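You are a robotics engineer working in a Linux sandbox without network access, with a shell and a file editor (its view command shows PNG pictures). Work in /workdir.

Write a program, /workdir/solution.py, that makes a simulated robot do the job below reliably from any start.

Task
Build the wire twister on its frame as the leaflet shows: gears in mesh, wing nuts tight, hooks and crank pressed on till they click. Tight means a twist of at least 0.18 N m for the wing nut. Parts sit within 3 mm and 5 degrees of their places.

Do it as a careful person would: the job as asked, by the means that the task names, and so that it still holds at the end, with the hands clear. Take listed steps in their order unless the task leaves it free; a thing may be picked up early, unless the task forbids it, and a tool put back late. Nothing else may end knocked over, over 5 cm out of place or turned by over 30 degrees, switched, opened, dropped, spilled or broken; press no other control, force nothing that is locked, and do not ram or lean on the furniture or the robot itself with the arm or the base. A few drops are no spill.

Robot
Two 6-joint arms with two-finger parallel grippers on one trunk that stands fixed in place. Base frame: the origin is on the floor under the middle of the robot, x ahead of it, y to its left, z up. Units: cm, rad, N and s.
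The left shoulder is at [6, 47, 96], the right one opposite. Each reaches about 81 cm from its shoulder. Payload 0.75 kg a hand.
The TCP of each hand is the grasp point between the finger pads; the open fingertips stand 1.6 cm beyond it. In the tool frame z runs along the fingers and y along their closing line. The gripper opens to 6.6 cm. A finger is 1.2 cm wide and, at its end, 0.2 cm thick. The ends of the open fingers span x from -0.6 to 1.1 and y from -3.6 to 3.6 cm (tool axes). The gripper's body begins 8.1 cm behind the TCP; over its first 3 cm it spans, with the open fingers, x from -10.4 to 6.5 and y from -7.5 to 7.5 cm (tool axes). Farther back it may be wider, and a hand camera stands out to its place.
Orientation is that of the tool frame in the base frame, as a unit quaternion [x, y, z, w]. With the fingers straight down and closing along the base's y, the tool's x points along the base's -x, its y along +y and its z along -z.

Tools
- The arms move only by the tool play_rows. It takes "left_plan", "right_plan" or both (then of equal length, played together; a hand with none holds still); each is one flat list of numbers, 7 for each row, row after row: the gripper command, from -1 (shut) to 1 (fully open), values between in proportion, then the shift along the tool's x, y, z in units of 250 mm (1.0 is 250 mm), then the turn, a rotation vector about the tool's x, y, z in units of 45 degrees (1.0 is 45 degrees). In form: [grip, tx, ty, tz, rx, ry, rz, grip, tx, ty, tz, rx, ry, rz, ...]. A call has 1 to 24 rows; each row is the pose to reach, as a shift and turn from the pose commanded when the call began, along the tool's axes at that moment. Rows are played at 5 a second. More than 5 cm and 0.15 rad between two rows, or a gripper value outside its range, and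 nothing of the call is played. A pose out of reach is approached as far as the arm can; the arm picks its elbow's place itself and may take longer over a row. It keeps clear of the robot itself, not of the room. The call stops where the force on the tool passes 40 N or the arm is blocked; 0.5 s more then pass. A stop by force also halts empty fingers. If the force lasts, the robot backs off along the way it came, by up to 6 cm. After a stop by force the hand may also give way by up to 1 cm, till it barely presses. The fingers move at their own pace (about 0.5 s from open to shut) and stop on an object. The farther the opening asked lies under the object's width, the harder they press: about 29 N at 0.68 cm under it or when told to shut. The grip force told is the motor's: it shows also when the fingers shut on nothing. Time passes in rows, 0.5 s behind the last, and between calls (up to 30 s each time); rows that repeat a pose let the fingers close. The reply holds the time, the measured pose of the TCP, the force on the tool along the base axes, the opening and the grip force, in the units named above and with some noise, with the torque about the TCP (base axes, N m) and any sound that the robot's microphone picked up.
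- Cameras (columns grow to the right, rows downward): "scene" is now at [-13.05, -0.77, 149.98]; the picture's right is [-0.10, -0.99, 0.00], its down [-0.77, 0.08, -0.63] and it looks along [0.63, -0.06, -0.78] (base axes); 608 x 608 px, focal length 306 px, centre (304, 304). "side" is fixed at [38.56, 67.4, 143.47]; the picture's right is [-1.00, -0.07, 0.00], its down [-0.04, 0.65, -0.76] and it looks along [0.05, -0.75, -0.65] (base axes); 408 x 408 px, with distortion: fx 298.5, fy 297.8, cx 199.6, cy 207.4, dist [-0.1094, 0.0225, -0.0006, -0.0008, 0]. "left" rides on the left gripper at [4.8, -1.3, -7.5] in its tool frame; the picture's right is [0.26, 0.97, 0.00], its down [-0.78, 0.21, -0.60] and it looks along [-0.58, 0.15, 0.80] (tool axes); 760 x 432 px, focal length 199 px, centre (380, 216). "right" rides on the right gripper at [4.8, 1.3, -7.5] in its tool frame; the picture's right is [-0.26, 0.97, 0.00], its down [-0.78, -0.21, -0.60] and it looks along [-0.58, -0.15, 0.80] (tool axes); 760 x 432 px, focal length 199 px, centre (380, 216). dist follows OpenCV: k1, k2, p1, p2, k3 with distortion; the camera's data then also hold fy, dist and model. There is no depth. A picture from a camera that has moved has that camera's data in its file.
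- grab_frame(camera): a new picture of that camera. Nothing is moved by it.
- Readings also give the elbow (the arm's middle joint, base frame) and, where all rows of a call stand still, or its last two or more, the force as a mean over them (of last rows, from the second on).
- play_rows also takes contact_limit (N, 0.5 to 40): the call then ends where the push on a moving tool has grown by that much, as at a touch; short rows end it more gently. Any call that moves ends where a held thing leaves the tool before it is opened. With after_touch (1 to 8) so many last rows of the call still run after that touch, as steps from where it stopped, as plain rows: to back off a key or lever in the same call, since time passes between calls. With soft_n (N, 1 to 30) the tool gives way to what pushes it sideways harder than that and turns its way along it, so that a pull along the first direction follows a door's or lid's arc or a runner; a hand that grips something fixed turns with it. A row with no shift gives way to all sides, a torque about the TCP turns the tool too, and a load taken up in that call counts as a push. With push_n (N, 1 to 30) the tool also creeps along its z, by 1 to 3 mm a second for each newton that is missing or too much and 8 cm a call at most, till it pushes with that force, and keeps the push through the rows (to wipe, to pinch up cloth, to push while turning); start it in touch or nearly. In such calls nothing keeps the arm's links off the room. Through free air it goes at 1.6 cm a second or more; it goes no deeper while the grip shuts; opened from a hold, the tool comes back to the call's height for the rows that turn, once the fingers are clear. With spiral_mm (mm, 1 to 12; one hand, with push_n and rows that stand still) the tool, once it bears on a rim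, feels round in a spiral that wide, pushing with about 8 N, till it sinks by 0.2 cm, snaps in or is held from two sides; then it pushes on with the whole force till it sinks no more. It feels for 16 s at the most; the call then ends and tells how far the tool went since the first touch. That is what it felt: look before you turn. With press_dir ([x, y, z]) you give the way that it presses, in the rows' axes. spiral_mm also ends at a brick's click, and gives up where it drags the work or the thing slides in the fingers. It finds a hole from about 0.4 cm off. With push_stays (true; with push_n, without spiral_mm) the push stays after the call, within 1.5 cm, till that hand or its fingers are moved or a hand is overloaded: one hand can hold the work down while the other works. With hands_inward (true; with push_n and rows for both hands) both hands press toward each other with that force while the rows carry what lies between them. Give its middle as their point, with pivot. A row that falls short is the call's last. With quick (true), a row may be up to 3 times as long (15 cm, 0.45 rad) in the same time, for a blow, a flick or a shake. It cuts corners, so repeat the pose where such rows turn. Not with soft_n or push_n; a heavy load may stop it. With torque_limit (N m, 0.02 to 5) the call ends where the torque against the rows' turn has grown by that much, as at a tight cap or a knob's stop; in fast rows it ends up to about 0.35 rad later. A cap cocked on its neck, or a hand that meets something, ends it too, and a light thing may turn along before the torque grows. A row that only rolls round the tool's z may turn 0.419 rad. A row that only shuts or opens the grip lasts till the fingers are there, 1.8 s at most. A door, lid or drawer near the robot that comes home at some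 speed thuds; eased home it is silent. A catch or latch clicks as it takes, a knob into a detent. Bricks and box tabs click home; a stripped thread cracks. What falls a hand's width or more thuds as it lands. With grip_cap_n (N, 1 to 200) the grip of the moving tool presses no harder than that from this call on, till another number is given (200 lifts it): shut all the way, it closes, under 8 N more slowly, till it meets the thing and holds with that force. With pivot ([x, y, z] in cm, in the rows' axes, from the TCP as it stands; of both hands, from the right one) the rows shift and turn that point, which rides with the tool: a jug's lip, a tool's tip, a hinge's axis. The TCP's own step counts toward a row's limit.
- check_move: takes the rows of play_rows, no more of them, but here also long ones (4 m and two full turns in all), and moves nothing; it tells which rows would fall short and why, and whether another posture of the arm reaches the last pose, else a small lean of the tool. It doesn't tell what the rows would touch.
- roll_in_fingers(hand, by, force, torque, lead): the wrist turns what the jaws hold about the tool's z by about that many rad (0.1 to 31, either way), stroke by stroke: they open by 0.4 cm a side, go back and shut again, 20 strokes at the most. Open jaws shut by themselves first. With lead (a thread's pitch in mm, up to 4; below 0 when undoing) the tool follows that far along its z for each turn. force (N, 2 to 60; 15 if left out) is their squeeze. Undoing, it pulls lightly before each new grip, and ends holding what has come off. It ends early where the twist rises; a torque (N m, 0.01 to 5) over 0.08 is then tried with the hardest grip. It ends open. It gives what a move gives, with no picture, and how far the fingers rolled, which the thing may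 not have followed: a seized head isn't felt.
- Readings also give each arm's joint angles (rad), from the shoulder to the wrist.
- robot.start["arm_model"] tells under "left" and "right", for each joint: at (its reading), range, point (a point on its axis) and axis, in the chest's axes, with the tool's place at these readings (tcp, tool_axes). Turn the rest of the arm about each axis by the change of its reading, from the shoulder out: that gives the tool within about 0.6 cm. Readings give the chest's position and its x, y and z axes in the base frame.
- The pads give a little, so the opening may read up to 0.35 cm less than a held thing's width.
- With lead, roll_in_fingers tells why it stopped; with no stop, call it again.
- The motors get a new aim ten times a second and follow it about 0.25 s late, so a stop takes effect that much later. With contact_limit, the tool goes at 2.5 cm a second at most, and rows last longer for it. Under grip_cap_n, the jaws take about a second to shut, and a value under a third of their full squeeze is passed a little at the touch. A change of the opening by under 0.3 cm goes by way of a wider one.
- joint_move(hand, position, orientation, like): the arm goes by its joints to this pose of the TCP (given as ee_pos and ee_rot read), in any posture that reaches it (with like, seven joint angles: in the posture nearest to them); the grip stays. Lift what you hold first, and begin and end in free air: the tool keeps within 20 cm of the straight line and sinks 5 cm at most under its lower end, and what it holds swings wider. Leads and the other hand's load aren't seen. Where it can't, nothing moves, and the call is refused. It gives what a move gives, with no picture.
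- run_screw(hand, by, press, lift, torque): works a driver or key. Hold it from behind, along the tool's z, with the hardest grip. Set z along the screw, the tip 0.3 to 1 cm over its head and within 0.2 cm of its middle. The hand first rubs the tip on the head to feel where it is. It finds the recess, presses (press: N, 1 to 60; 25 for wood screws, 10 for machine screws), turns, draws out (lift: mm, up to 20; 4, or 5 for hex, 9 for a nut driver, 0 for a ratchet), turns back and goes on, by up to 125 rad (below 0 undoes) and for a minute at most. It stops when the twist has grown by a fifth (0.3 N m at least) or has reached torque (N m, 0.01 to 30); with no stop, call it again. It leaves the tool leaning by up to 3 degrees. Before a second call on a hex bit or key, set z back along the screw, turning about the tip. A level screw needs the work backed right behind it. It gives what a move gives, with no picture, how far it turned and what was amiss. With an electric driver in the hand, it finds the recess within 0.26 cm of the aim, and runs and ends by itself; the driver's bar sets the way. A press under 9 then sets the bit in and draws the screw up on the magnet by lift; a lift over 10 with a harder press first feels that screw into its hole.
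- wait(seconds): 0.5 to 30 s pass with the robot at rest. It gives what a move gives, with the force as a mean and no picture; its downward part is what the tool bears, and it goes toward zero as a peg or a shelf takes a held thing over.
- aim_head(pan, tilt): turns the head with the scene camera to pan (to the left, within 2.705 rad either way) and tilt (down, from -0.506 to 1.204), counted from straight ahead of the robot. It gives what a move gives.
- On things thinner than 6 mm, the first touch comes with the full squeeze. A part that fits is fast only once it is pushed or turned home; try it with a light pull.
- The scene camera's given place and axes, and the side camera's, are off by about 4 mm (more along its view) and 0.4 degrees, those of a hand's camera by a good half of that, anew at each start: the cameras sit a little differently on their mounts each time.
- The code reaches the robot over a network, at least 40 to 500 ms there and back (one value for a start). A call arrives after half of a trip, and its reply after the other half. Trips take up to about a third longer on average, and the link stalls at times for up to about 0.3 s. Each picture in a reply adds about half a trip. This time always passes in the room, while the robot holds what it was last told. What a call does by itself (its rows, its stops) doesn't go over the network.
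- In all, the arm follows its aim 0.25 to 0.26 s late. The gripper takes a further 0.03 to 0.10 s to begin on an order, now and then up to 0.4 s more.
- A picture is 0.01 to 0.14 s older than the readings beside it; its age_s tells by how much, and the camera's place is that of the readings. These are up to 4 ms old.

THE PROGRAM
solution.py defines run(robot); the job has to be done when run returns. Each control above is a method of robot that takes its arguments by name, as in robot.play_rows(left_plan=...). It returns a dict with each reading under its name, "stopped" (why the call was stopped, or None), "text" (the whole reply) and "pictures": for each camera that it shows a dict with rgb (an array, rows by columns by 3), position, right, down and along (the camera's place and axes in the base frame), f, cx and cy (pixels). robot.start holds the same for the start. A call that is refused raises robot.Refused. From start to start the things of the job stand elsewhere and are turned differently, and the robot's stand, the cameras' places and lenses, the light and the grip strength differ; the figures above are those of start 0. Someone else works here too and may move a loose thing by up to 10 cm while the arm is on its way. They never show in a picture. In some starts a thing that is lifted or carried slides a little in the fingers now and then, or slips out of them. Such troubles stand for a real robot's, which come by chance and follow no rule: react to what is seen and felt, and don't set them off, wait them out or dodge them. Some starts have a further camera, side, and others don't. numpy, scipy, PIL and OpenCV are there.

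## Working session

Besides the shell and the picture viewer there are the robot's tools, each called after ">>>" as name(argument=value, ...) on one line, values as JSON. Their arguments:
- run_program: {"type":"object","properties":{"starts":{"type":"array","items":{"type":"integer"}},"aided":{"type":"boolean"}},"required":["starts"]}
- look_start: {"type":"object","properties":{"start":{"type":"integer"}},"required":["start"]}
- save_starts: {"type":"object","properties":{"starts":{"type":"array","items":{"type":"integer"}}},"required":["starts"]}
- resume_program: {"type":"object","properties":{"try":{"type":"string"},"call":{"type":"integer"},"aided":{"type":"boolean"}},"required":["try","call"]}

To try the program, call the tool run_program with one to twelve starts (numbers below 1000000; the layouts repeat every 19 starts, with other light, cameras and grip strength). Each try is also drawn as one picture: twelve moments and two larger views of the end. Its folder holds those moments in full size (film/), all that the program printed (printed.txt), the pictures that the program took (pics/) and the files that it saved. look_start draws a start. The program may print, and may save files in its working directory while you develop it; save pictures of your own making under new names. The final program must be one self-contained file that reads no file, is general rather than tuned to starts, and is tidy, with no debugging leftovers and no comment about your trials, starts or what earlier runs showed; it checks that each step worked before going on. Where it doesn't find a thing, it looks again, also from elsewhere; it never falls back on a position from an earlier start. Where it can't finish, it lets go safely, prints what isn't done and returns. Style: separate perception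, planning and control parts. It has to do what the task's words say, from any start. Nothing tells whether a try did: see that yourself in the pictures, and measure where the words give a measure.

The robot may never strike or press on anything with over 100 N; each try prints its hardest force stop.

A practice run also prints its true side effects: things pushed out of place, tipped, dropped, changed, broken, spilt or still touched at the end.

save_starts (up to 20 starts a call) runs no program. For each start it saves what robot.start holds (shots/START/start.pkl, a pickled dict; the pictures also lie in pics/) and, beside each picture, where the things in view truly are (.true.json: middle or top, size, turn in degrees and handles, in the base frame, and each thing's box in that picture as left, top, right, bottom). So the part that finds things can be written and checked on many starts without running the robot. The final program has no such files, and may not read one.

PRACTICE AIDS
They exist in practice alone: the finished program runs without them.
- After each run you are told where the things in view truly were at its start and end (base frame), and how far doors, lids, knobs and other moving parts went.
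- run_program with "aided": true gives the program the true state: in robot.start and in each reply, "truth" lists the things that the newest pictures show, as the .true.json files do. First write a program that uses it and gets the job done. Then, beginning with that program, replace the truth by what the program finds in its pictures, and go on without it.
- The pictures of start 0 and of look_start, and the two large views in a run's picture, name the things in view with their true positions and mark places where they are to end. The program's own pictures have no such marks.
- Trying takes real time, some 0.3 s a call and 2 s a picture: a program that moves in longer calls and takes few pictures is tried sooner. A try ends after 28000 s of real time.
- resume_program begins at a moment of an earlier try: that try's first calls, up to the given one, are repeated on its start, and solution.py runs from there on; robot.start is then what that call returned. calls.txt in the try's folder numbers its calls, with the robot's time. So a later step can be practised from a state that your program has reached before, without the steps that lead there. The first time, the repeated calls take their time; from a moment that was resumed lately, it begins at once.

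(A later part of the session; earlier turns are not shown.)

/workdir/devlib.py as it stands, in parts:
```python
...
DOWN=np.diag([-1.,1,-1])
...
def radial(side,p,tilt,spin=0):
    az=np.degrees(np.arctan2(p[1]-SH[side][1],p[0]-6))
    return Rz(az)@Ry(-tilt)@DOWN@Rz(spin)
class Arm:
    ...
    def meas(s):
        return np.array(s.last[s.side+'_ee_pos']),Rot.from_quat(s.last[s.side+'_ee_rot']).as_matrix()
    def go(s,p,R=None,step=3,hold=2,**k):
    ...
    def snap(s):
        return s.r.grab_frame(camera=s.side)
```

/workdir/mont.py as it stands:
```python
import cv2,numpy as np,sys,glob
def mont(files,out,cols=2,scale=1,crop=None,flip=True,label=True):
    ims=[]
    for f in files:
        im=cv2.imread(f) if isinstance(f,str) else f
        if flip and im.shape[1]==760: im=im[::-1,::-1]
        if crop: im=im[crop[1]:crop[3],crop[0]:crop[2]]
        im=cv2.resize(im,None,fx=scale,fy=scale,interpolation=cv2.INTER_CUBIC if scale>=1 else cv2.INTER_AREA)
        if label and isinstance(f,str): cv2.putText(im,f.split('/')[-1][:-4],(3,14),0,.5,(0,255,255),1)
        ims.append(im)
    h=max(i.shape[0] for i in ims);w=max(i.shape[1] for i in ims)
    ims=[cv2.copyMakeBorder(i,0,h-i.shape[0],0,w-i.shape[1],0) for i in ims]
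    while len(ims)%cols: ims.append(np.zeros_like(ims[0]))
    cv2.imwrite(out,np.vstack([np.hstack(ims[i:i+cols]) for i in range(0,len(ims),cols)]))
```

View /workdir/v/a.png

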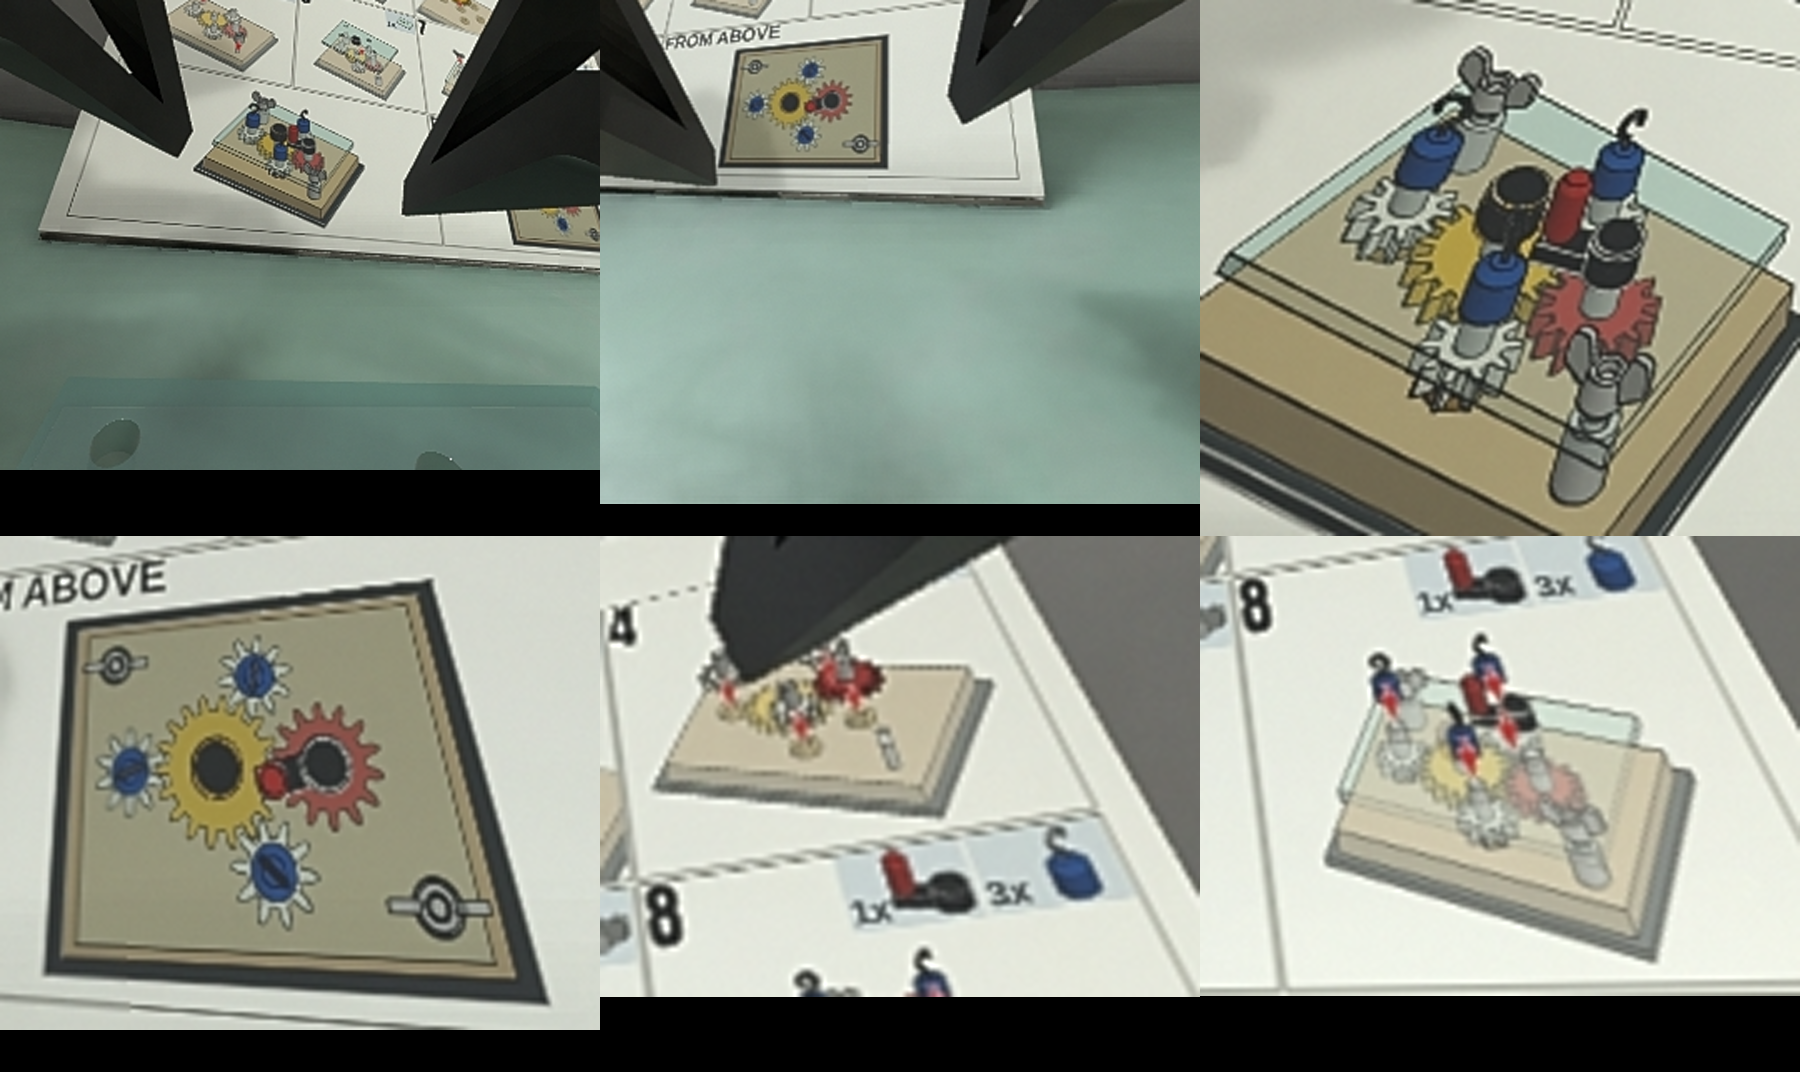

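View /workdir/v/b.png

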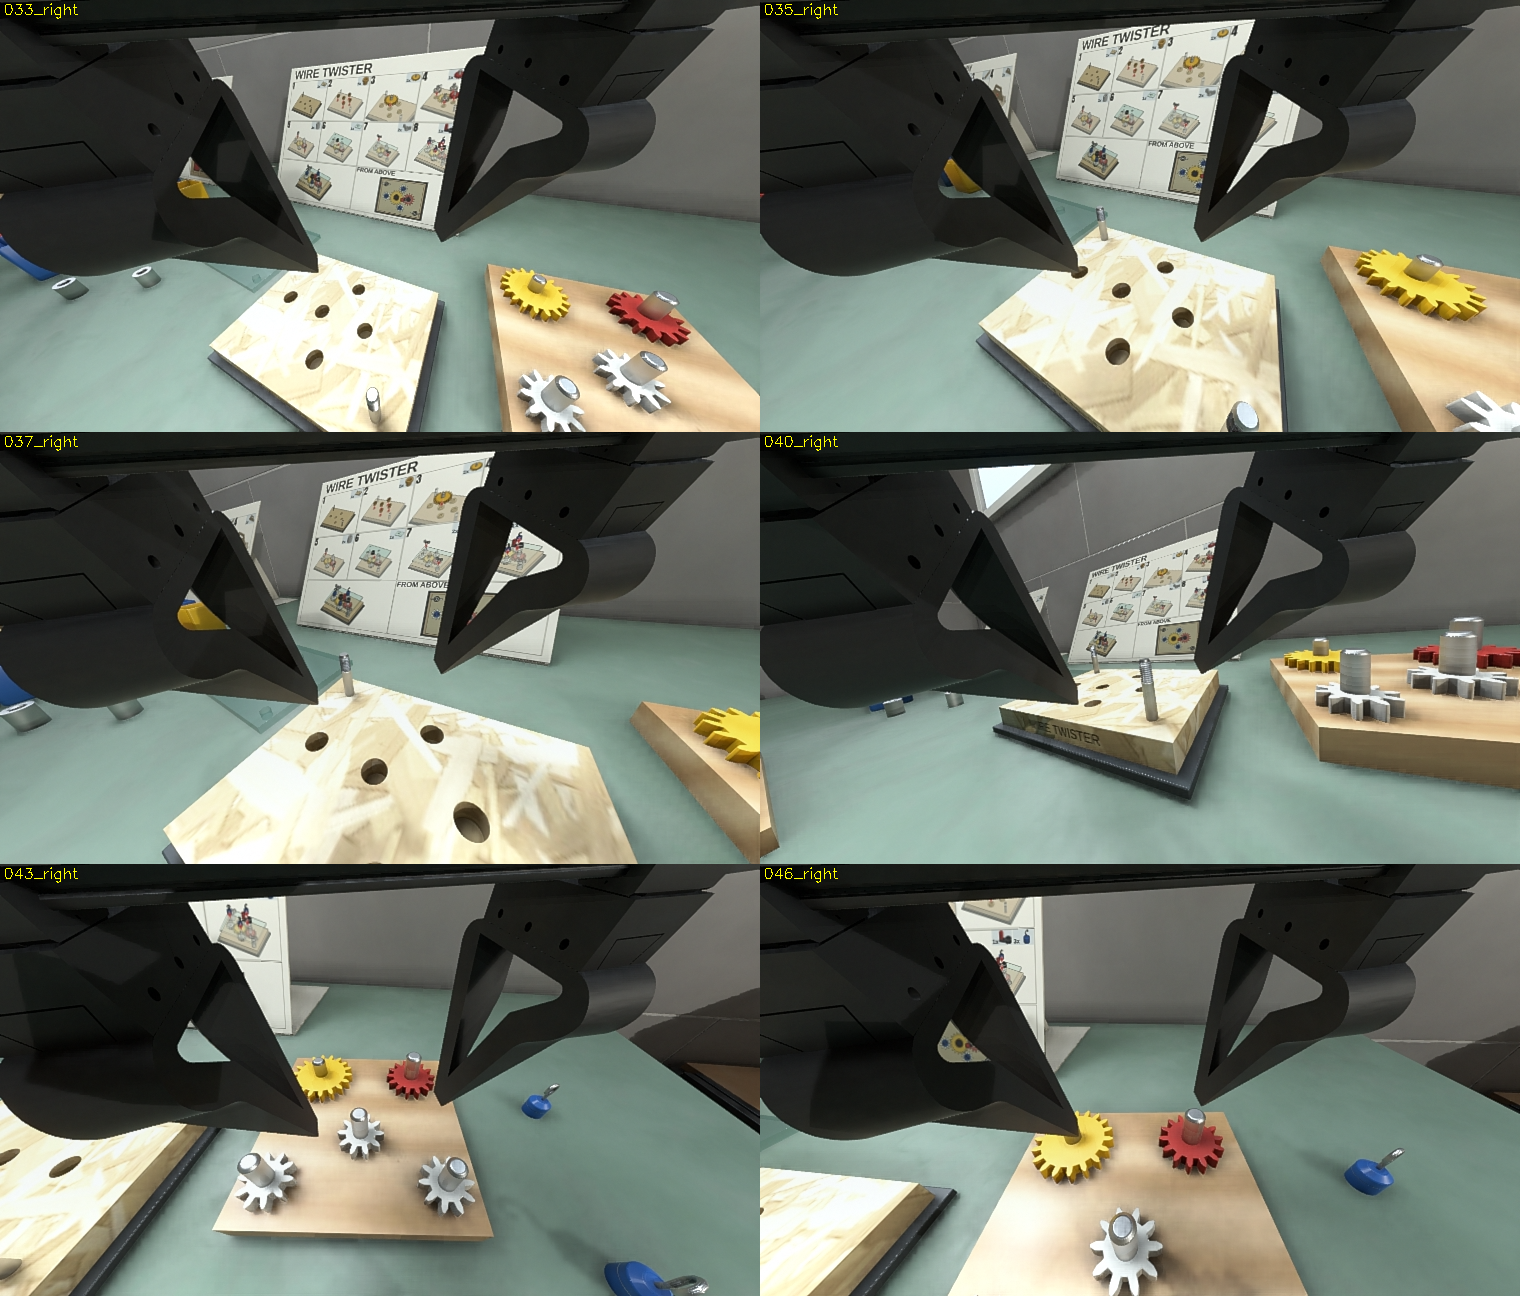

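```bash
cd /workdir
cat > /tmp/a.py <<'E'
import json,glob,collections,numpy as np
N=collections.defaultdict(list)
for i in range(19):
    th={}
    for f in sorted(glob.glob(f'shots/{i}/pics/*.true.json')):
        J=json.load(open(f))
        for t in J['things']: th[(t['name'],tuple(t['centre']))]=t
        if set(J)-{'time_s','things'}: print(J.keys())
    for k,t in th.items(): N[k[0]].append(t['centre']+[t['yaw']])
for k,v in N.items():
    v=np.array(v);print(k,len(v),v.min(0),v.max(0))
E
python3 /tmp/a.py
cat > /tmp/top.py <<'E'
import pickle,cv2,numpy as np
def top(p,z=75.5,s=6,x0=28,x1=78,y0=-52,y1=42):
    X,Y=np.meshgrid(np.arange(x1,x0,-1/s),np.arange(y1,y0,-1/s),indexing='ij')
    P=np.stack([X,Y,np.full_like(X,z)],-1)-p['position']
    u=p['f']*(P@p['right'])/(P@p['along'])+p['cx'];v=p['f']*(P@p['down'])/(P@p['along'])+p['cy']
    return cv2.remap(p['rgb'][...,::-1].copy(),u.astype('f4'),v.astype('f4'),cv2.INTER_CUBIC)
ims=[]
for i in range(19):
    im=top(pickle.load(open(f'shots/{i}/start.pkl','rb'))['pictures']['scene'],s=5)
    for y in(47,-47): cv2.circle(im,(int((42-y)*5),int((78-6)*5)),300,(0,0,255),1)
    cv2.putText(im,str(i),(5,20),0,.7,(0,255,255),2)
    ims.append(im)
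ims.append(ims[0]*0)
cv2.imwrite('v/a.png',np.vstack([np.hstack(ims[i:i+4]) for i in range(0,20,4)]))
E
python3 /tmp/top.py
```

```text
flanged bush 95 [  30.5   -4.7   75.5 -124. ] [ 45.3  28.7  75.5 -69. ]
large gear 19 [  62.1  -25.2   76.6 -104. ] [ 69.8 -21.2  76.6 -70. ]
small gear 57 [  51.9  -35.7   77.  -104. ] [ 63.4 -19.9  77.  -70. ]
crank gear 19 [  61.8  -33.8   77.  -104. ] [ 69.9 -30.   77.  -70. ]
spacer sleeve 38 [  44.6   14.5   75.1 -129. ] [ 70.5  33.5  75.1 -53. ]
gear cover 19 [  56.    15.2   75.2 -102. ] [ 65.6  17.1  75.2 -80. ]
wing nut 38 [  33.4  -30.8   75.  -153. ] [ 49.9  -8.9  75.  -32. ]
wire hook 19 [  36.4  -46.7   76.1 -118. ] [ 55.6 -27.5  76.1 -53. ]
```

View /workdir/v/a.png

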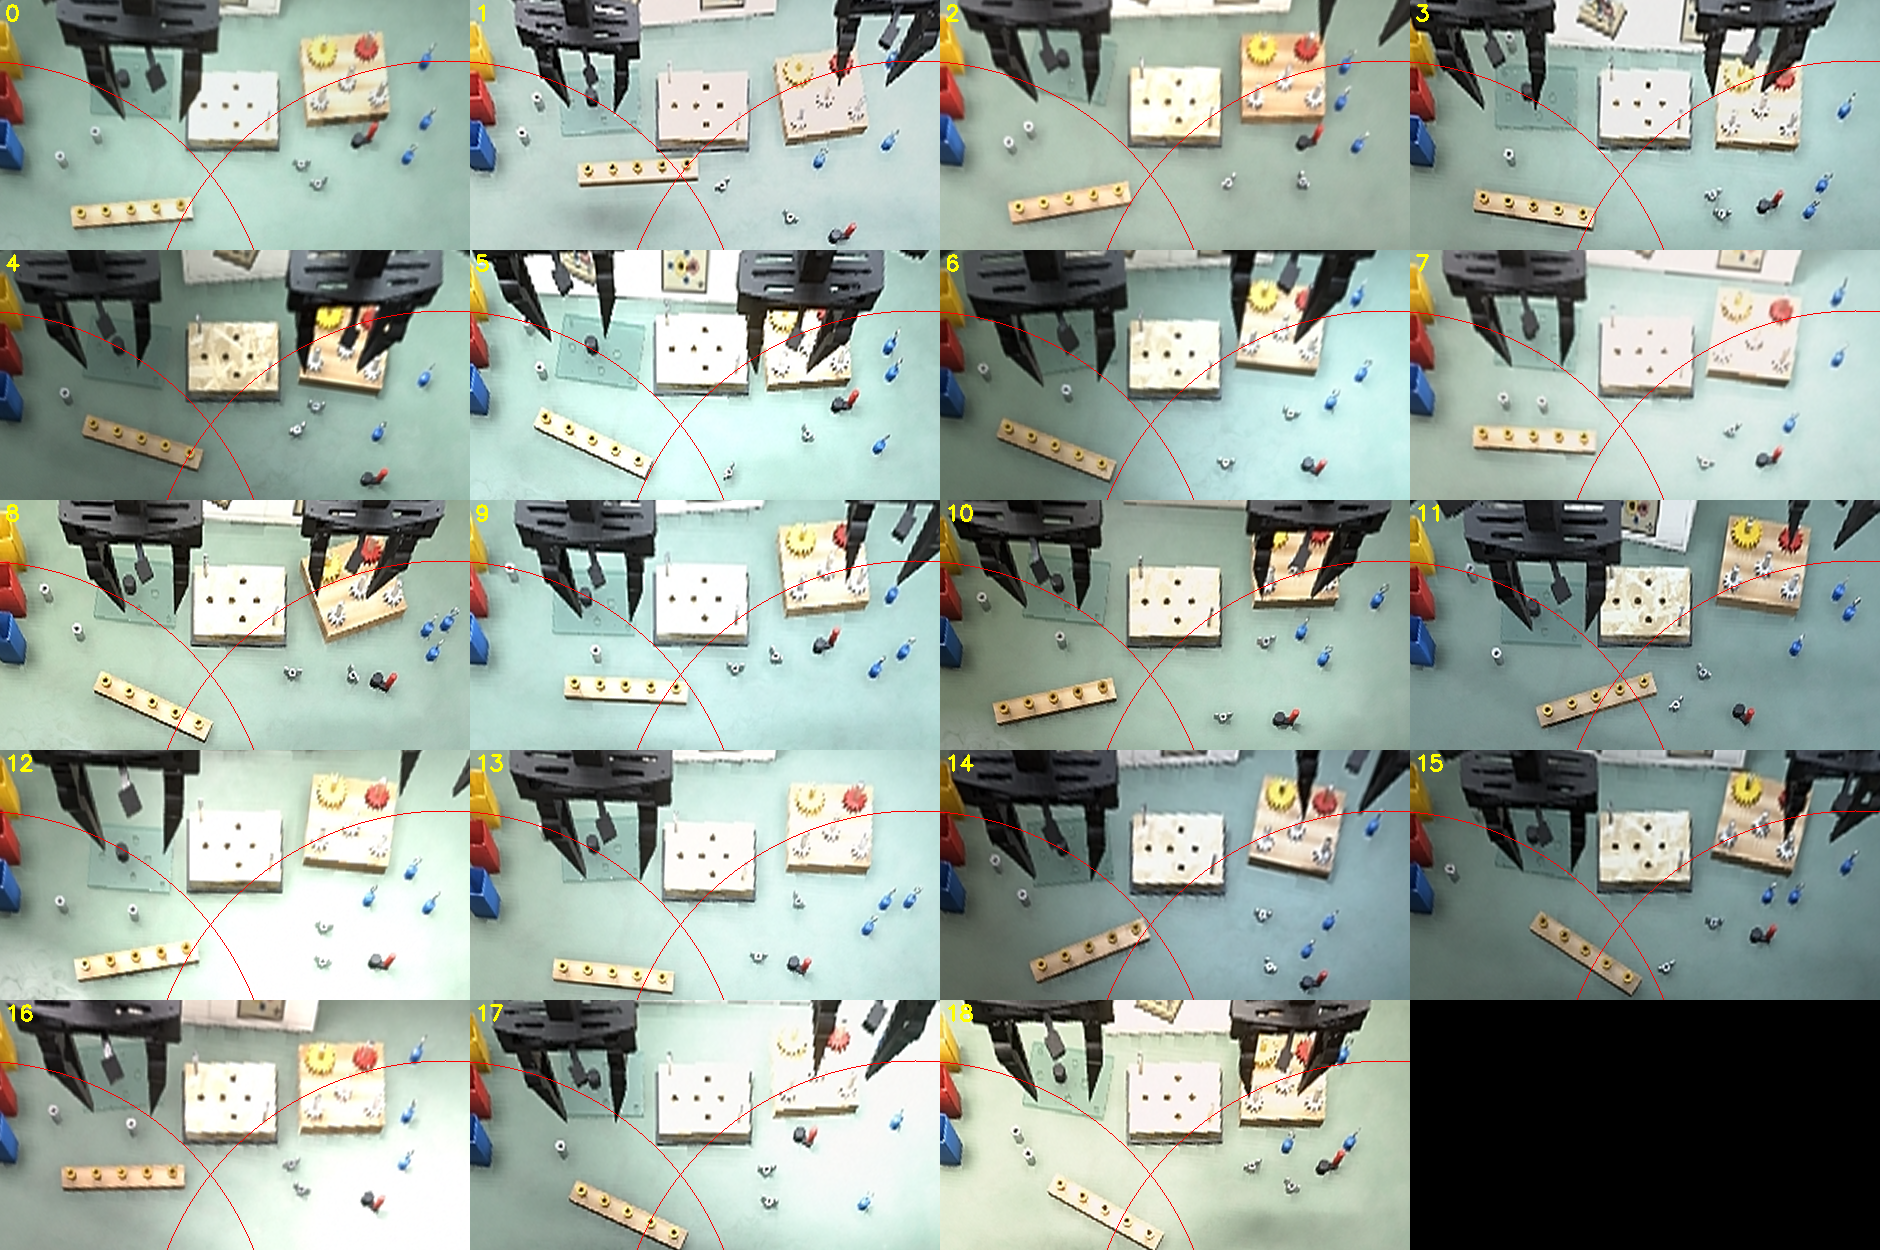

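```bash
cd /workdir && cat > prog.py <<'E'
def run(robot):
    L=Arm(robot,'left');R=Arm(robot,'right')
    L.go([35,30,100],DOWN)
    R.g=-1
    R.go([42,-25,95],radial('right',[42,-25],0))
    R.go([56,-16.5,86],radial('right',[56,-16],15));R.snap()
    R.go([56,-17.0,78.0],radial('right',[56,-16],15),step=1);R.snap()
    for i in range(8):
        r=R.go(R.p+[0,1.0,0],step=.3)
        if r['stopped']: break
    R.snap()
    R.go(R.meas()[0]+[0,-2,0])
    R.go(R.p+[0,0,10]);R.snap()
    L.g=1
    L.go([33,20,85],radial('left',[33,20],10));L.snap()
    L.go([35,21,80],radial('left',[33,20],35));L.snap()
    L.g=-1
    L.go([35,21,85]);L.snap()
    L.g=-.4
    L.go([35,21,85]);L.snap()
E
cat devlib.py prog.py > solution.py
```

```text
(no output)
```

>>> run_program(starts=[0,2,9,16])

```text
start 0: the program ran to its end; ended at 40 s after 26 calls; force stops 0; side effects: none; picture: runs/005_start0/film.png
truly, at the start (base frame, cm): flanged bush middle [35.6, 25.4, 75.5], turned -86.0 degrees; flanged bush middle [36.0, 20.4, 75.5], turned -86.0 degrees; flanged bush middle [36.4, 15.5, 75.5], turned -86.0 degrees; flanged bush middle [36.7, 10.5, 75.5], turned -86.0 degrees; flanged bush middle [37.1, 5.5, 75.5], turned -86.0 degrees; large gear middle [67.1, -22.8, 76.6], turned -85.0 degrees; small gear middle [57.2, -22.3, 77.0], turned -85.0 degrees; small gear middle [61.1, -27.8, 77.0], turned -85.0 degrees; small gear middle [58.2, -33.8, 77.0], turned -85.0 degrees; crank gear middle [67.8, -31.6, 77.0], turned -85.0 degrees; spacer sleeve middle [46.9, 29.6, 75.1], turned -109.0 degrees; spacer sleeve middle [51.8, 22.5, 75.1], turned -58.0 degrees; gear cover middle [62.8, 15.4, 75.2], turned -93.0 degrees; wing nut middle [42.2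, -22.3, 75.0], turned -79.0 degrees; wing nut middle [46.2, -18.9, 75.0], turned -93.0 degrees; wire hook middle [47.6, -40.6, 76.1], turned -94.0 degrees
truly, at the end (base frame, cm): flanged bush middle [35.6, 25.4, 75.5], turned -86.0 degrees; flanged bush middle [36.0, 20.4, 75.5], turned -86.0 degrees; flanged bush middle [36.4, 15.5, 75.5], turned -86.0 degrees; flanged bush middle [36.7, 10.5, 75.5], turned -86.0 degrees; flanged bush middle [37.1, 5.5, 75.5], turned -86.0 degrees; large gear middle [67.1, -22.8, 76.6], turned -85.0 degrees; small gear middle [57.2, -22.3, 77.0], turned -85.0 degrees; small gear middle [61.1, -27.8, 77.0], turned -85.0 degrees; small gear middle [58.2, -33.8, 77.0], turned -85.0 degrees; crank gear middle [67.8, -31.6, 77.0], turned -85.0 degrees; spacer sleeve middle [46.9, 29.6, 75.1], turned -109.0 degrees; spacer sleeve middle [51.8, 22.5, 75.1], turned -58.0 degrees; gear cover middle [62.8, 15.4, 75.2], turned -93.0 degrees; wing nut middle [42.2, -22.3, 75.0], turned -79.0 degrees; wing nut middle [46.2, -18.9, 75.0], turned -93.0 degrees; wire hook middle [47.6, -40.6, 76.1], turned -94.0 degrees
l cmd [ 35.  30. 100.] err [-0.08 -0.09 -0.27] [-0.11  0.57  0.  ] F [7.7, -5.1, 2.5] op 6.59 0.1 None []
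r cmd [ 42. -25.  95.] err [-0.35 -0.39 -0.5 ] [-1.23  0.13 -0.11] F [-7.5, -4.5, -0.8] op 0.0 22.5 None []
r cmd [ 56.  -16.5  86. ] err [-0.19 -0.28 -0.99] [-1.45  0.62 -0.12] F [-13.2, -7.6, 0.7] op 0.0 22.4 None []
r cmd [ 56. -17.  78.] err [-0.01 -0.32 -0.37] [-1.18  0.09 -0.1 ] F [-0.1, 0.8, 3.7] op 0.0 22.6 None []
r cmd [ 56. -16.  78.] err [-0.02 -0.91 -0.68] [-1.39  0.52 -0.35] F [-11.5, -7.4, 2.5] op 0.0 21.8 None []
r cmd [ 56. -15.  78.] err [-0.09 -0.83 -0.78] [-1.41  0.51 -0.24] F [-11.8, -7.6, 3.3] op 0.0 22.6 None []
r cmd [ 56. -14.  78.] err [-0.09 -0.92 -0.77] [-1.42  0.63 -0.34] F [-12.3, -8.8, 2.4] op 0.0 22.2 None []
r cmd [ 56. -13.  78.] err [ 0.02 -1.56 -0.83] [-2.07  0.81 -0.43] F [-10.6, -9.7, 7.2] op 0.0 22.5 None []
r cmd [ 56. -12.  78.] err [ 0.43 -2.38 -0.8 ] [-2.41  0.97 -0.94] F [-22.2, -18.2, 9.9] op 0.0 22.4 None []
r cmd [ 56. -11.  78.] err [ 1.   -3.01 -0.77] [-2.59  0.71 -1.7 ] F [-22.0, -19.4, 10.4] op 0.0 21.8 None []
r cmd [ 56. -10.  78.] err [ 1.47 -3.66 -0.73] [-2.71  0.57 -2.32] F [-21.3, -22.2, 11.0] op 0.0 22.2 None []
r cmd [56. -9. 78.] err [ 1.93 -4.15 -0.67] [-2.69  0.36 -2.92] F [-20.4, -21.2, 9.9] op 0.0 21.9 None []
r cmd [ 57.93 -15.15  77.33] err [-0.6   0.68 -1.37] [-1.32  0.49  0.98] F [15.2, 12.3, -1.0] op 0.0 22.3 None []
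r cmd [ 57.93 -15.15  87.33] err [-0.39 -0.91 -2.87] [-2.41  1.91 -0.2 ] F [0.4, 0.2, -6.1] op 0.0 22.6 None []
l cmd [33. 20. 85.] err [ 0.   -0.43  0.59] [-0.88 -0.3   0.59] F [1.0, -1.7, 3.5] op 6.59 0.0 None []
l cmd [35. 21. 80.] err [-0.4  -0.68  1.74] [ 3.4   3.55 -0.36] F [1.8, 0.0, 2.8] op 6.59 0.1 None []
l cmd [35. 21. 85.] err [-0.48 -0.4   0.49] [4.09 5.   0.15] F [0.6, -0.9, -6.4] op 0.0 23.2 None []
l cmd [35. 21. 85.] err [-0.47 -0.38  0.52] [4.2  4.98 0.22] F [0.0, -0.2, -5.9] op 1.99 0.1 None []

start 2: the program ran to its end; ended at 44 s after 26 calls; force stops 0; side effects: none; picture: runs/005_start2/film.png
truly, at the start (base frame, cm): flanged bush middle [35.9, 26.0, 75.5], turned -80.0 degrees; flanged bush middle [36.8, 21.1, 75.5], turned -80.0 degrees; flanged bush middle [37.6, 16.2, 75.5], turned -80.0 degrees; flanged bush middle [38.5, 11.2, 75.5], turned -80.0 degrees; flanged bush middle [39.4, 6.3, 75.5], turned -80.0 degrees; large gear middle [66.8, -22.1, 76.6], turned -89.0 degrees; small gear middle [57.0, -20.8, 77.0], turned -89.0 degrees; small gear middle [60.4, -26.5, 77.0], turned -89.0 degrees; small gear middle [57.1, -32.4, 77.0], turned -89.0 degrees; crank gear middle [66.9, -30.9, 77.0], turned -89.0 degrees; spacer sleeve middle [48.8, 28.0, 75.1], turned -67.0 degrees; spacer sleeve middle [52.0, 24.1, 75.1], turned -69.0 degrees; gear cover middle [65.6, 15.9, 75.2], turned -102.0 degrees; wing nut middle [41.8, -15.8, 75.0], turned -50.0 degrees; wing nut middle [42.0, -30.8, 75.0], turned -152.0 degrees; wire hook middle [49.3, -41.9, 76.1], turned -117.0 degrees
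truly, at the end (base frame, cm): flanged bush middle [35.9, 26.0, 75.5], turned -80.0 degrees; flanged bush middle [36.8, 21.1, 75.5], turned -80.0 degrees; flanged bush middle [37.6, 16.2, 75.5], turned -80.0 degrees; flanged bush middle [38.5, 11.2, 75.5], turned -80.0 degrees; flanged bush middle [39.4, 6.3, 75.5], turned -80.0 degrees; large gear middle [66.8, -22.1, 76.6], turned -89.0 degrees; small gear middle [57.0, -20.8, 77.0], turned -89.0 degrees; small gear middle [60.4, -26.5, 77.0], turned -89.0 degrees; small gear middle [57.1, -32.4, 77.0], turned -89.0 degrees; crank gear middle [66.9, -30.9, 77.0], turned -89.0 degrees; spacer sleeve middle [48.8, 28.0, 75.1], turned -67.0 degrees; spacer sleeve middle [52.0, 24.1, 75.1], turned -69.0 degrees; gear cover middle [65.6, 15.9, 75.2], turned -102.0 degrees; wing nut middle [41.8, -15.8, 75.0], turned -50.0 degrees; wing nut middle [42.0, -30.8, 75.0], turned -152.0 degrees; wire hook middle [49.3, -41.9, 76.1], turned -117.0 degrees
l cmd [ 35.  30. 100.] err [ 0.12 -0.1  -0.29] [-0.23  0.46  0.34] F [8.0, -5.8, 1.9] op 6.59 0.1 None []
r cmd [ 42. -25.  95.] err [0.1  0.09 0.52] [ 0.41 -0.6   0.15] F [1.7, 1.1, 3.5] op 0.0 24.5 None []
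r cmd [ 56.  -16.5  86. ] err [-0.17 -0.15 -0.04] [-0.28  0.36 -0.23] F [-11.0, -6.4, 1.2] op 0.0 24.7 None []
r cmd [ 56. -17.  78.] err [0.16 0.34 0.6 ] [ 0.15 -0.38 -0.06] F [1.6, 0.7, 4.1] op 0.0 23.6 None []
r cmd [ 56. -16.  78.] err [-0.04 -0.04  0.09] [ 0.01  0.19 -0.29] F [-10.9, -7.3, 2.4] op 0.0 24.4 None []
r cmd [ 56. -15.  78.] err [-0.04 -0.04  0.08] [ 0.03  0.08 -0.18] F [-11.9, -7.4, 1.8] op 0.0 24.6 None []
r cmd [ 56. -14.  78.] err [ 0.09 -0.2   0.07] [-0.1   0.16 -0.3 ] F [-12.0, -9.3, 2.5] op 0.0 24.3 None []
r cmd [ 56. -13.  78.] err [ 0.47 -1.18 -0.09] [-0.55  0.43 -1.1 ] F [-13.2, -12.1, 2.3] op 0.0 24.5 None []
r cmd [ 56. -12.  78.] err [ 0.85 -2.12 -0.21] [-1.07  0.91 -1.85] F [-17.9, -18.2, 5.5] op 0.0 24.1 None []
r cmd [ 56. -11.  78.] err [ 1.37 -2.88 -0.2 ] [-1.38  0.73 -2.74] F [-19.3, -18.1, 6.0] op 0.0 24.2 None []
r cmd [ 56. -10.  78.] err [ 1.87 -3.58 -0.19] [-1.39  0.63 -3.34] F [-18.3, -20.3, 5.8] op 0.0 24.3 None []
r cmd [56. -9. 78.] err [ 2.37 -4.05 -0.2 ] [-1.49  0.38 -3.84] F [-16.7, -21.0, 5.1] op 0.0 23.8 None []
r cmd [ 58.37 -15.05  77.8 ] err [-0.28 -0.14 -1.68] [-0.93  1.37 -0.27] F [17.7, 11.8, -4.9] op 0.0 24.3 None []
r cmd [ 58.37 -15.05  87.8 ] err [-0.27 -0.04 -2.06] [-1.18  1.77 -0.15] F [0.9, 0.2, -6.1] op 0.0 24.6 None []
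l cmd [33. 20. 85.] err [ 0.26 -0.09  0.48] [-0.7  -0.25  0.24] F [1.7, -1.4, 4.6] op 6.59 0.0 None []
l cmd [35. 21. 80.] err [-0.22 -0.7   1.66] [ 3.34  3.31 -0.48] F [2.3, -0.3, 2.0] op 6.59 0.0 None []
l cmd [35. 21. 85.] err [-0.4  -0.3   0.42] [4.15 4.85 0.19] F [0.0, 0.2, -6.2] op 0.0 25.7 None []
l cmd [35. 21. 85.] err [-0.43 -0.25  0.42] [4.42 5.13 0.12] F [-2.2, 0.8, -0.8] op 2.02 0.0 None []

start 9: the program ran to its end; ended at 42 s after 26 calls; force stops 0; side effects: none; picture: runs/005_start9/film.png
truly, at the start (base frame, cm): flanged bush middle [40.6, 20.0, 75.5], turned -93.0 degrees; flanged bush middle [40.3, 15.0, 75.5], turned -93.0 degrees; flanged bush middle [40.1, 10.0, 75.5], turned -93.0 degrees; flanged bush middle [39.8, 5.0, 75.5], turned -93.0 degrees; flanged bush middle [39.6, 0.0, 75.5], turned -93.0 degrees; large gear middle [68.0, -24.5, 76.6], turned -84.0 degrees; small gear middle [58.1, -24.1, 77.0], turned -84.0 degrees; small gear middle [62.1, -29.5, 77.0], turned -84.0 degrees; small gear middle [59.3, -35.7, 77.0], turned -84.0 degrees; crank gear middle [68.9, -33.3, 77.0], turned -84.0 degrees; spacer sleeve middle [46.9, 15.8, 75.1], turned -112.0 degrees; spacer sleeve middle [63.0, 32.5, 75.1], turned -91.0 degrees; gear cover middle [57.8, 16.3, 75.2], turned -92.0 degrees; wing nut middle [44.3, -11.9, 75.0], turned -95.0 degrees; wing nut middle [46.6, -19.9, 75.0], turned -138.0 degrees; wire hook middle [47.7, -45.7, 76.1], turned -81.0 degrees
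truly, at the end (base frame, cm): flanged bush middle [40.6, 20.0, 75.5], turned -93.0 degrees; flanged bush middle [40.3, 15.0, 75.5], turned -93.0 degrees; flanged bush middle [40.1, 10.0, 75.5], turned -93.0 degrees; flanged bush middle [39.8, 5.0, 75.5], turned -93.0 degrees; flanged bush middle [39.6, 0.0, 75.5], turned -93.0 degrees; large gear middle [68.0, -24.5, 76.6], turned -84.0 degrees; small gear middle [58.1, -24.1, 77.0], turned -84.0 degrees; small gear middle [62.1, -29.5, 77.0], turned -84.0 degrees; small gear middle [59.3, -35.7, 77.0], turned -84.0 degrees; crank gear middle [68.9, -33.3, 77.0], turned -84.0 degrees; spacer sleeve middle [46.9, 15.8, 75.1], turned -112.0 degrees; spacer sleeve middle [63.0, 32.5, 75.1], turned -91.0 degrees; gear cover middle [57.8, 16.3, 75.2], turned -92.0 degrees; wing nut middle [44.3, -11.9, 75.0], turned -95.0 degrees; wing nut middle [46.6, -19.9, 75.0], turned -138.0 degrees; wire hook middle [47.7, -45.7, 76.1], turned -81.0 degrees
l cmd [ 35.  30. 100.] err [ 0.13 -0.26 -0.05] [-0.23  0.34  0.34] F [8.8, -4.3, 1.5] op 6.63 0.0 None []
r cmd [ 42. -25.  95.] err [-0.23 -0.32 -0.03] [-0.2  0.3  0. ] F [-9.4, -4.5, -0.8] op 0.03 26.2 None []
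r cmd [ 56.  -16.5  86. ] err [-0.19 -0.26  0.  ] [-0.33  0.58 -0.33] F [-11.2, -8.2, 0.3] op 0.03 25.3 None []
r cmd [ 56. -17.  78.] err [0.12 0.35 0.51] [-0.03 -0.17 -0.1 ] F [2.1, 1.4, 3.4] op 0.03 25.5 None []
r cmd [ 56. -16.  78.] err [-0.02 -0.15  0.07] [-0.13  0.29 -0.33] F [-12.6, -8.1, 1.6] op 0.03 25.1 None []
r cmd [ 56. -15.  78.] err [ 0.04 -0.2   0.05] [-0.13  0.29 -0.33] F [-12.2, -8.3, 2.7] op 0.03 25.7 None []
r cmd [ 56. -14.  78.] err [ 0.04 -0.17  0.02] [-0.27  0.36 -0.34] F [-13.7, -9.4, 2.9] op 0.03 25.7 None []
r cmd [ 56. -13.  78.] err [ 0.37 -0.97 -0.12] [-0.72  0.49 -0.86] F [-15.2, -12.0, 3.3] op 0.03 25.2 None []
r cmd [ 56. -12.  78.] err [ 0.63 -1.87 -0.11] [-1.01  0.91 -1.37] F [-21.0, -17.8, 7.8] op 0.03 25.3 None []
r cmd [ 56. -11.  78.] err [ 1.26 -2.59 -0.11] [-1.12  0.79 -2.12] F [-18.9, -19.8, 6.8] op 0.03 25.5 None []
r cmd [ 56. -10.  78.] err [ 1.8  -3.23 -0.09] [-1.33  0.63 -2.86] F [-20.4, -20.7, 6.8] op 0.03 25.5 None []
r cmd [56. -9. 78.] err [ 2.32 -3.79 -0.07] [-1.34  0.52 -3.45] F [-19.4, -21.1, 6.5] op 0.03 25.1 None []
r cmd [ 58.32 -14.79  77.93] err [-0.1  -0.38 -1.58] [-0.93  1.37 -0.27] F [19.1, 12.1, -6.0] op 0.03 25.6 None []
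r cmd [ 58.32 -14.79  87.93] err [-0.19 -0.37 -2.06] [-1.1   1.92 -0.14] F [2.2, 2.1, -5.7] op 0.03 26.3 None []
l cmd [33. 20. 85.] err [ 0.07 -0.16  0.46] [-0.6  -0.3   0.25] F [0.2, -1.0, 3.7] op 6.63 0.1 None []
l cmd [35. 21. 80.] err [-0.39 -0.62  1.63] [ 3.44  3.45 -0.17] F [1.7, -0.2, 3.0] op 6.63 0.0 None []
l cmd [35. 21. 85.] err [-0.49 -0.34  0.48] [4.37 4.64 0.06] F [-1.0, 0.0, -7.7] op 0.0 25.5 None []
l cmd [35. 21. 85.] err [-0.45 -0.4   0.63] [ 4.07  4.49 -0.01] F [0.4, -1.8, -4.8] op 1.99 0.1 None []

start 16: the program ran to its end; ended at 39 s after 26 calls; force stops 0; side effects: none; picture: runs/005_start16/film.png
truly, at the start (base frame, cm): flanged bush middle [42.1, 26.4, 75.5], turned -89.0 degrees; flanged bush middle [42.1, 21.4, 75.5], turned -89.0 degrees; flanged bush middle [42.2, 16.4, 75.5], turned -89.0 degrees; flanged bush middle [42.3, 11.4, 75.5], turned -89.0 degrees; flanged bush middle [42.4, 6.4, 75.5], turned -89.0 degrees; large gear middle [63.9, -22.7, 76.6], turned -89.0 degrees; small gear middle [54.1, -21.5, 77.0], turned -89.0 degrees; small gear middle [57.6, -27.3, 77.0], turned -89.0 degrees; small gear middle [54.3, -33.1, 77.0], turned -89.0 degrees; crank gear middle [64.1, -31.5, 77.0], turned -89.0 degrees; spacer sleeve middle [51.9, 14.5, 75.1], turned -129.0 degrees; spacer sleeve middle [54.5, 29.8, 75.1], turned -114.0 degrees; gear cover middle [62.8, 16.9, 75.2], turned -85.0 degrees; wing nut middle [44.8, -17.3, 75.0], turned -74.0 degrees; wing nut middle [39.7, -19.3, 75.0], turned -114.0 degrees; wire hook middle [45.2, -40.0, 76.1], turned -76.0 degrees
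truly, at the end (base frame, cm): flanged bush middle [42.1, 26.4, 75.5], turned -89.0 degrees; flanged bush middle [42.1, 21.4, 75.5], turned -89.0 degrees; flanged bush middle [42.2, 16.4, 75.5], turned -89.0 degrees; flanged bush middle [42.3, 11.4, 75.5], turned -89.0 degrees; flanged bush middle [42.4, 6.4, 75.5], turned -89.0 degrees; large gear middle [63.9, -22.7, 76.6], turned -89.0 degrees; small gear middle [54.1, -21.5, 77.0], turned -89.0 degrees; small gear middle [57.6, -27.3, 77.0], turned -89.0 degrees; small gear middle [54.3, -33.1, 77.0], turned -89.0 degrees; crank gear middle [64.1, -31.5, 77.0], turned -89.0 degrees; spacer sleeve middle [51.9, 14.5, 75.1], turned -129.0 degrees; spacer sleeve middle [54.5, 29.8, 75.1], turned -114.0 degrees; gear cover middle [62.8, 16.9, 75.2], turned -85.0 degrees; wing nut middle [44.8, -17.3, 75.0], turned -74.0 degrees; wing nut middle [39.7, -19.3, 75.0], turned -114.0 degrees; wire hook middle [45.2, -40.0, 76.1], turned -76.0 degrees
l cmd [ 35.  30. 100.] err [-0.12 -0.15 -0.14] [-0.23  0.69  0.  ] F [7.7, -5.0, 1.9] op 6.62 0.1 None []
r cmd [ 42. -25.  95.] err [-0.22 -0.3  -0.44] [-1.2   0.02 -0.11] F [-7.7, -5.4, -1.5] op 0.03 16.3 None []
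r cmd [ 56.  -16.5  86. ] err [-0.21 -0.24 -0.73] [-1.26  0.66  0.16] F [-11.4, -6.5, 1.1] op 0.03 16.4 None []
r cmd [ 56. -17.  78.] err [ 0.04 -0.32 -0.22] [-0.96  0.02  0.18] F [1.7, 1.8, 2.5] op 0.03 16.4 None []
r cmd [ 56. -16.  78.] err [-0.02 -0.76 -0.46] [-1.06  0.36  0.16] F [-10.9, -7.4, 2.8] op 0.03 16.1 None []
r cmd [ 56. -15.  78.] err [-0.02 -0.74 -0.53] [-1.04  0.36  0.05] F [-11.2, -6.5, 2.6] op 0.03 16.5 None []
r cmd [ 56. -14.  78.] err [-0.04 -0.81 -0.71] [-1.04  0.36  0.05] F [-10.7, -7.4, 1.6] op 0.03 16.1 None []
r cmd [ 56. -13.  78.] err [ 0.02 -1.3  -0.63] [-1.5   0.84 -0.22] F [-16.5, -12.7, 6.6] op 0.03 16.6 None []
r cmd [ 56. -12.  78.] err [ 0.39 -2.16 -0.63] [-1.94  0.98 -0.88] F [-21.5, -16.7, 10.9] op 0.03 16.2 None []
r cmd [ 56. -11.  78.] err [ 0.89 -2.88 -0.57] [-2.06  0.85 -1.49] F [-20.4, -18.5, 10.1] op 0.03 16.5 None []
r cmd [ 56. -10.  78.] err [ 1.5  -3.44 -0.53] [-2.15  0.73 -2.35] F [-19.1, -19.2, 9.5] op 0.03 16.3 None []
r cmd [56. -9. 78.] err [ 1.95 -3.98 -0.53] [-2.24  0.49 -2.97] F [-17.9, -19.5, 9.7] op 0.03 16.3 None []
r cmd [ 57.95 -14.98  77.47] err [-0.85  0.4  -1.66] [-1.25  1.12  0.89] F [13.1, 9.4, -3.9] op 0.03 16.0 None []
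r cmd [ 57.95 -14.98  87.47] err [-0.42 -0.73 -2.6 ] [-1.97  2.02 -0.12] F [2.8, 2.0, -5.2] op 0.03 16.3 None []
l cmd [33. 20. 85.] err [ 0.08 -0.07  0.44] [-0.58 -0.16  0.75] F [0.5, 0.3, 3.8] op 6.62 0.0 None []
l cmd [35. 21. 80.] err [-0.37 -0.72  1.53] [ 3.29  3.76 -0.16] F [2.4, -0.1, 2.1] op 6.62 0.1 None []
l cmd [35. 21. 85.] err [-0.38 -0.43  0.35] [4.14 4.46 0.12] F [0.3, 0.4, -6.3] op 0.01 16.6 None []
l cmd [35. 21. 85.] err [-0.33 -0.51  0.46] [4.07 4.38 0.23] F [-0.4, 1.1, -5.2] op 1.99 0.0 None []
```

```bash
cd /workdir; ls -la --time-style=full-iso runs/ runs/*/printed.txt
```

```text
-rw-r--r-- 1 agent agent 8517 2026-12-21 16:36:52.422814079 +0000 runs/003_start0/printed.txt
-rw-r--r-- 1 agent agent 2422 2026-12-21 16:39:22.622819255 +0000 runs/004_start0/printed.txt
-rw-r--r-- 1 agent agent 1931 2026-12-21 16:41:46.162824202 +0000 runs/005_start0/printed.txt
-rw-r--r-- 1 agent agent 1943 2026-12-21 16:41:46.802824224 +0000 runs/005_start16/printed.txt
-rw-r--r-- 1 agent agent 1920 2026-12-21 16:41:46.938824229 +0000 runs/005_start2/printed.txt
-rw-r--r-- 1 agent agent 1940 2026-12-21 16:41:44.690824152 +0000 runs/005_start9/printed.txt

runs/:
total 36
drwxr-xr-x 9 agent agent 4096 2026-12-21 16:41:13.962823093 +0000 .
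drwxr-xr-x 7 agent agent 4096 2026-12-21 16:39:39.318819831 +0000 ..
drwxr-xr-x 3 agent agent 4096 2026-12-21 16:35:21.462810944 +0000 002_start1
drwxr-xr-x 4 agent agent 4096 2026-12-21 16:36:58.798814299 +0000 003_start0
drwxr-xr-x 4 agent agent 4096 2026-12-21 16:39:29.590819495 +0000 004_start0
drwxr-xr-x 4 agent agent 4096 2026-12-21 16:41:56.710824566 +0000 005_start0
drwxr-xr-x 4 agent agent 4096 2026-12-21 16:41:57.022824577 +0000 005_start16
drwxr-xr-x 4 agent agent 4096 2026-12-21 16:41:57.814824604 +0000 005_start2
drwxr-xr-x 4 agent agent 4096 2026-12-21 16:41:55.562824526 +0000 005_start9
```

```bash
cd /workdir && python3 -c "
from mont import *
f=sorted(glob.glob('runs/005_start0/pics/*.png'))[4:]
print(f)
mont([f[0],f[2],f[3],f[5],f[6],f[7]],'v/b.png',2)"
```

```text
['runs/005_start0/pics/005_right.png', 'runs/005_start0/pics/008_right.png', 'runs/005_start0/pics/019_right.png', 'runs/005_start0/pics/023_right.png', 'runs/005_start0/pics/025_left.png', 'runs/005_start0/pics/028_left.png', 'runs/005_start0/pics/030_left.png', 'runs/005_start0/pics/032_left.png']
```

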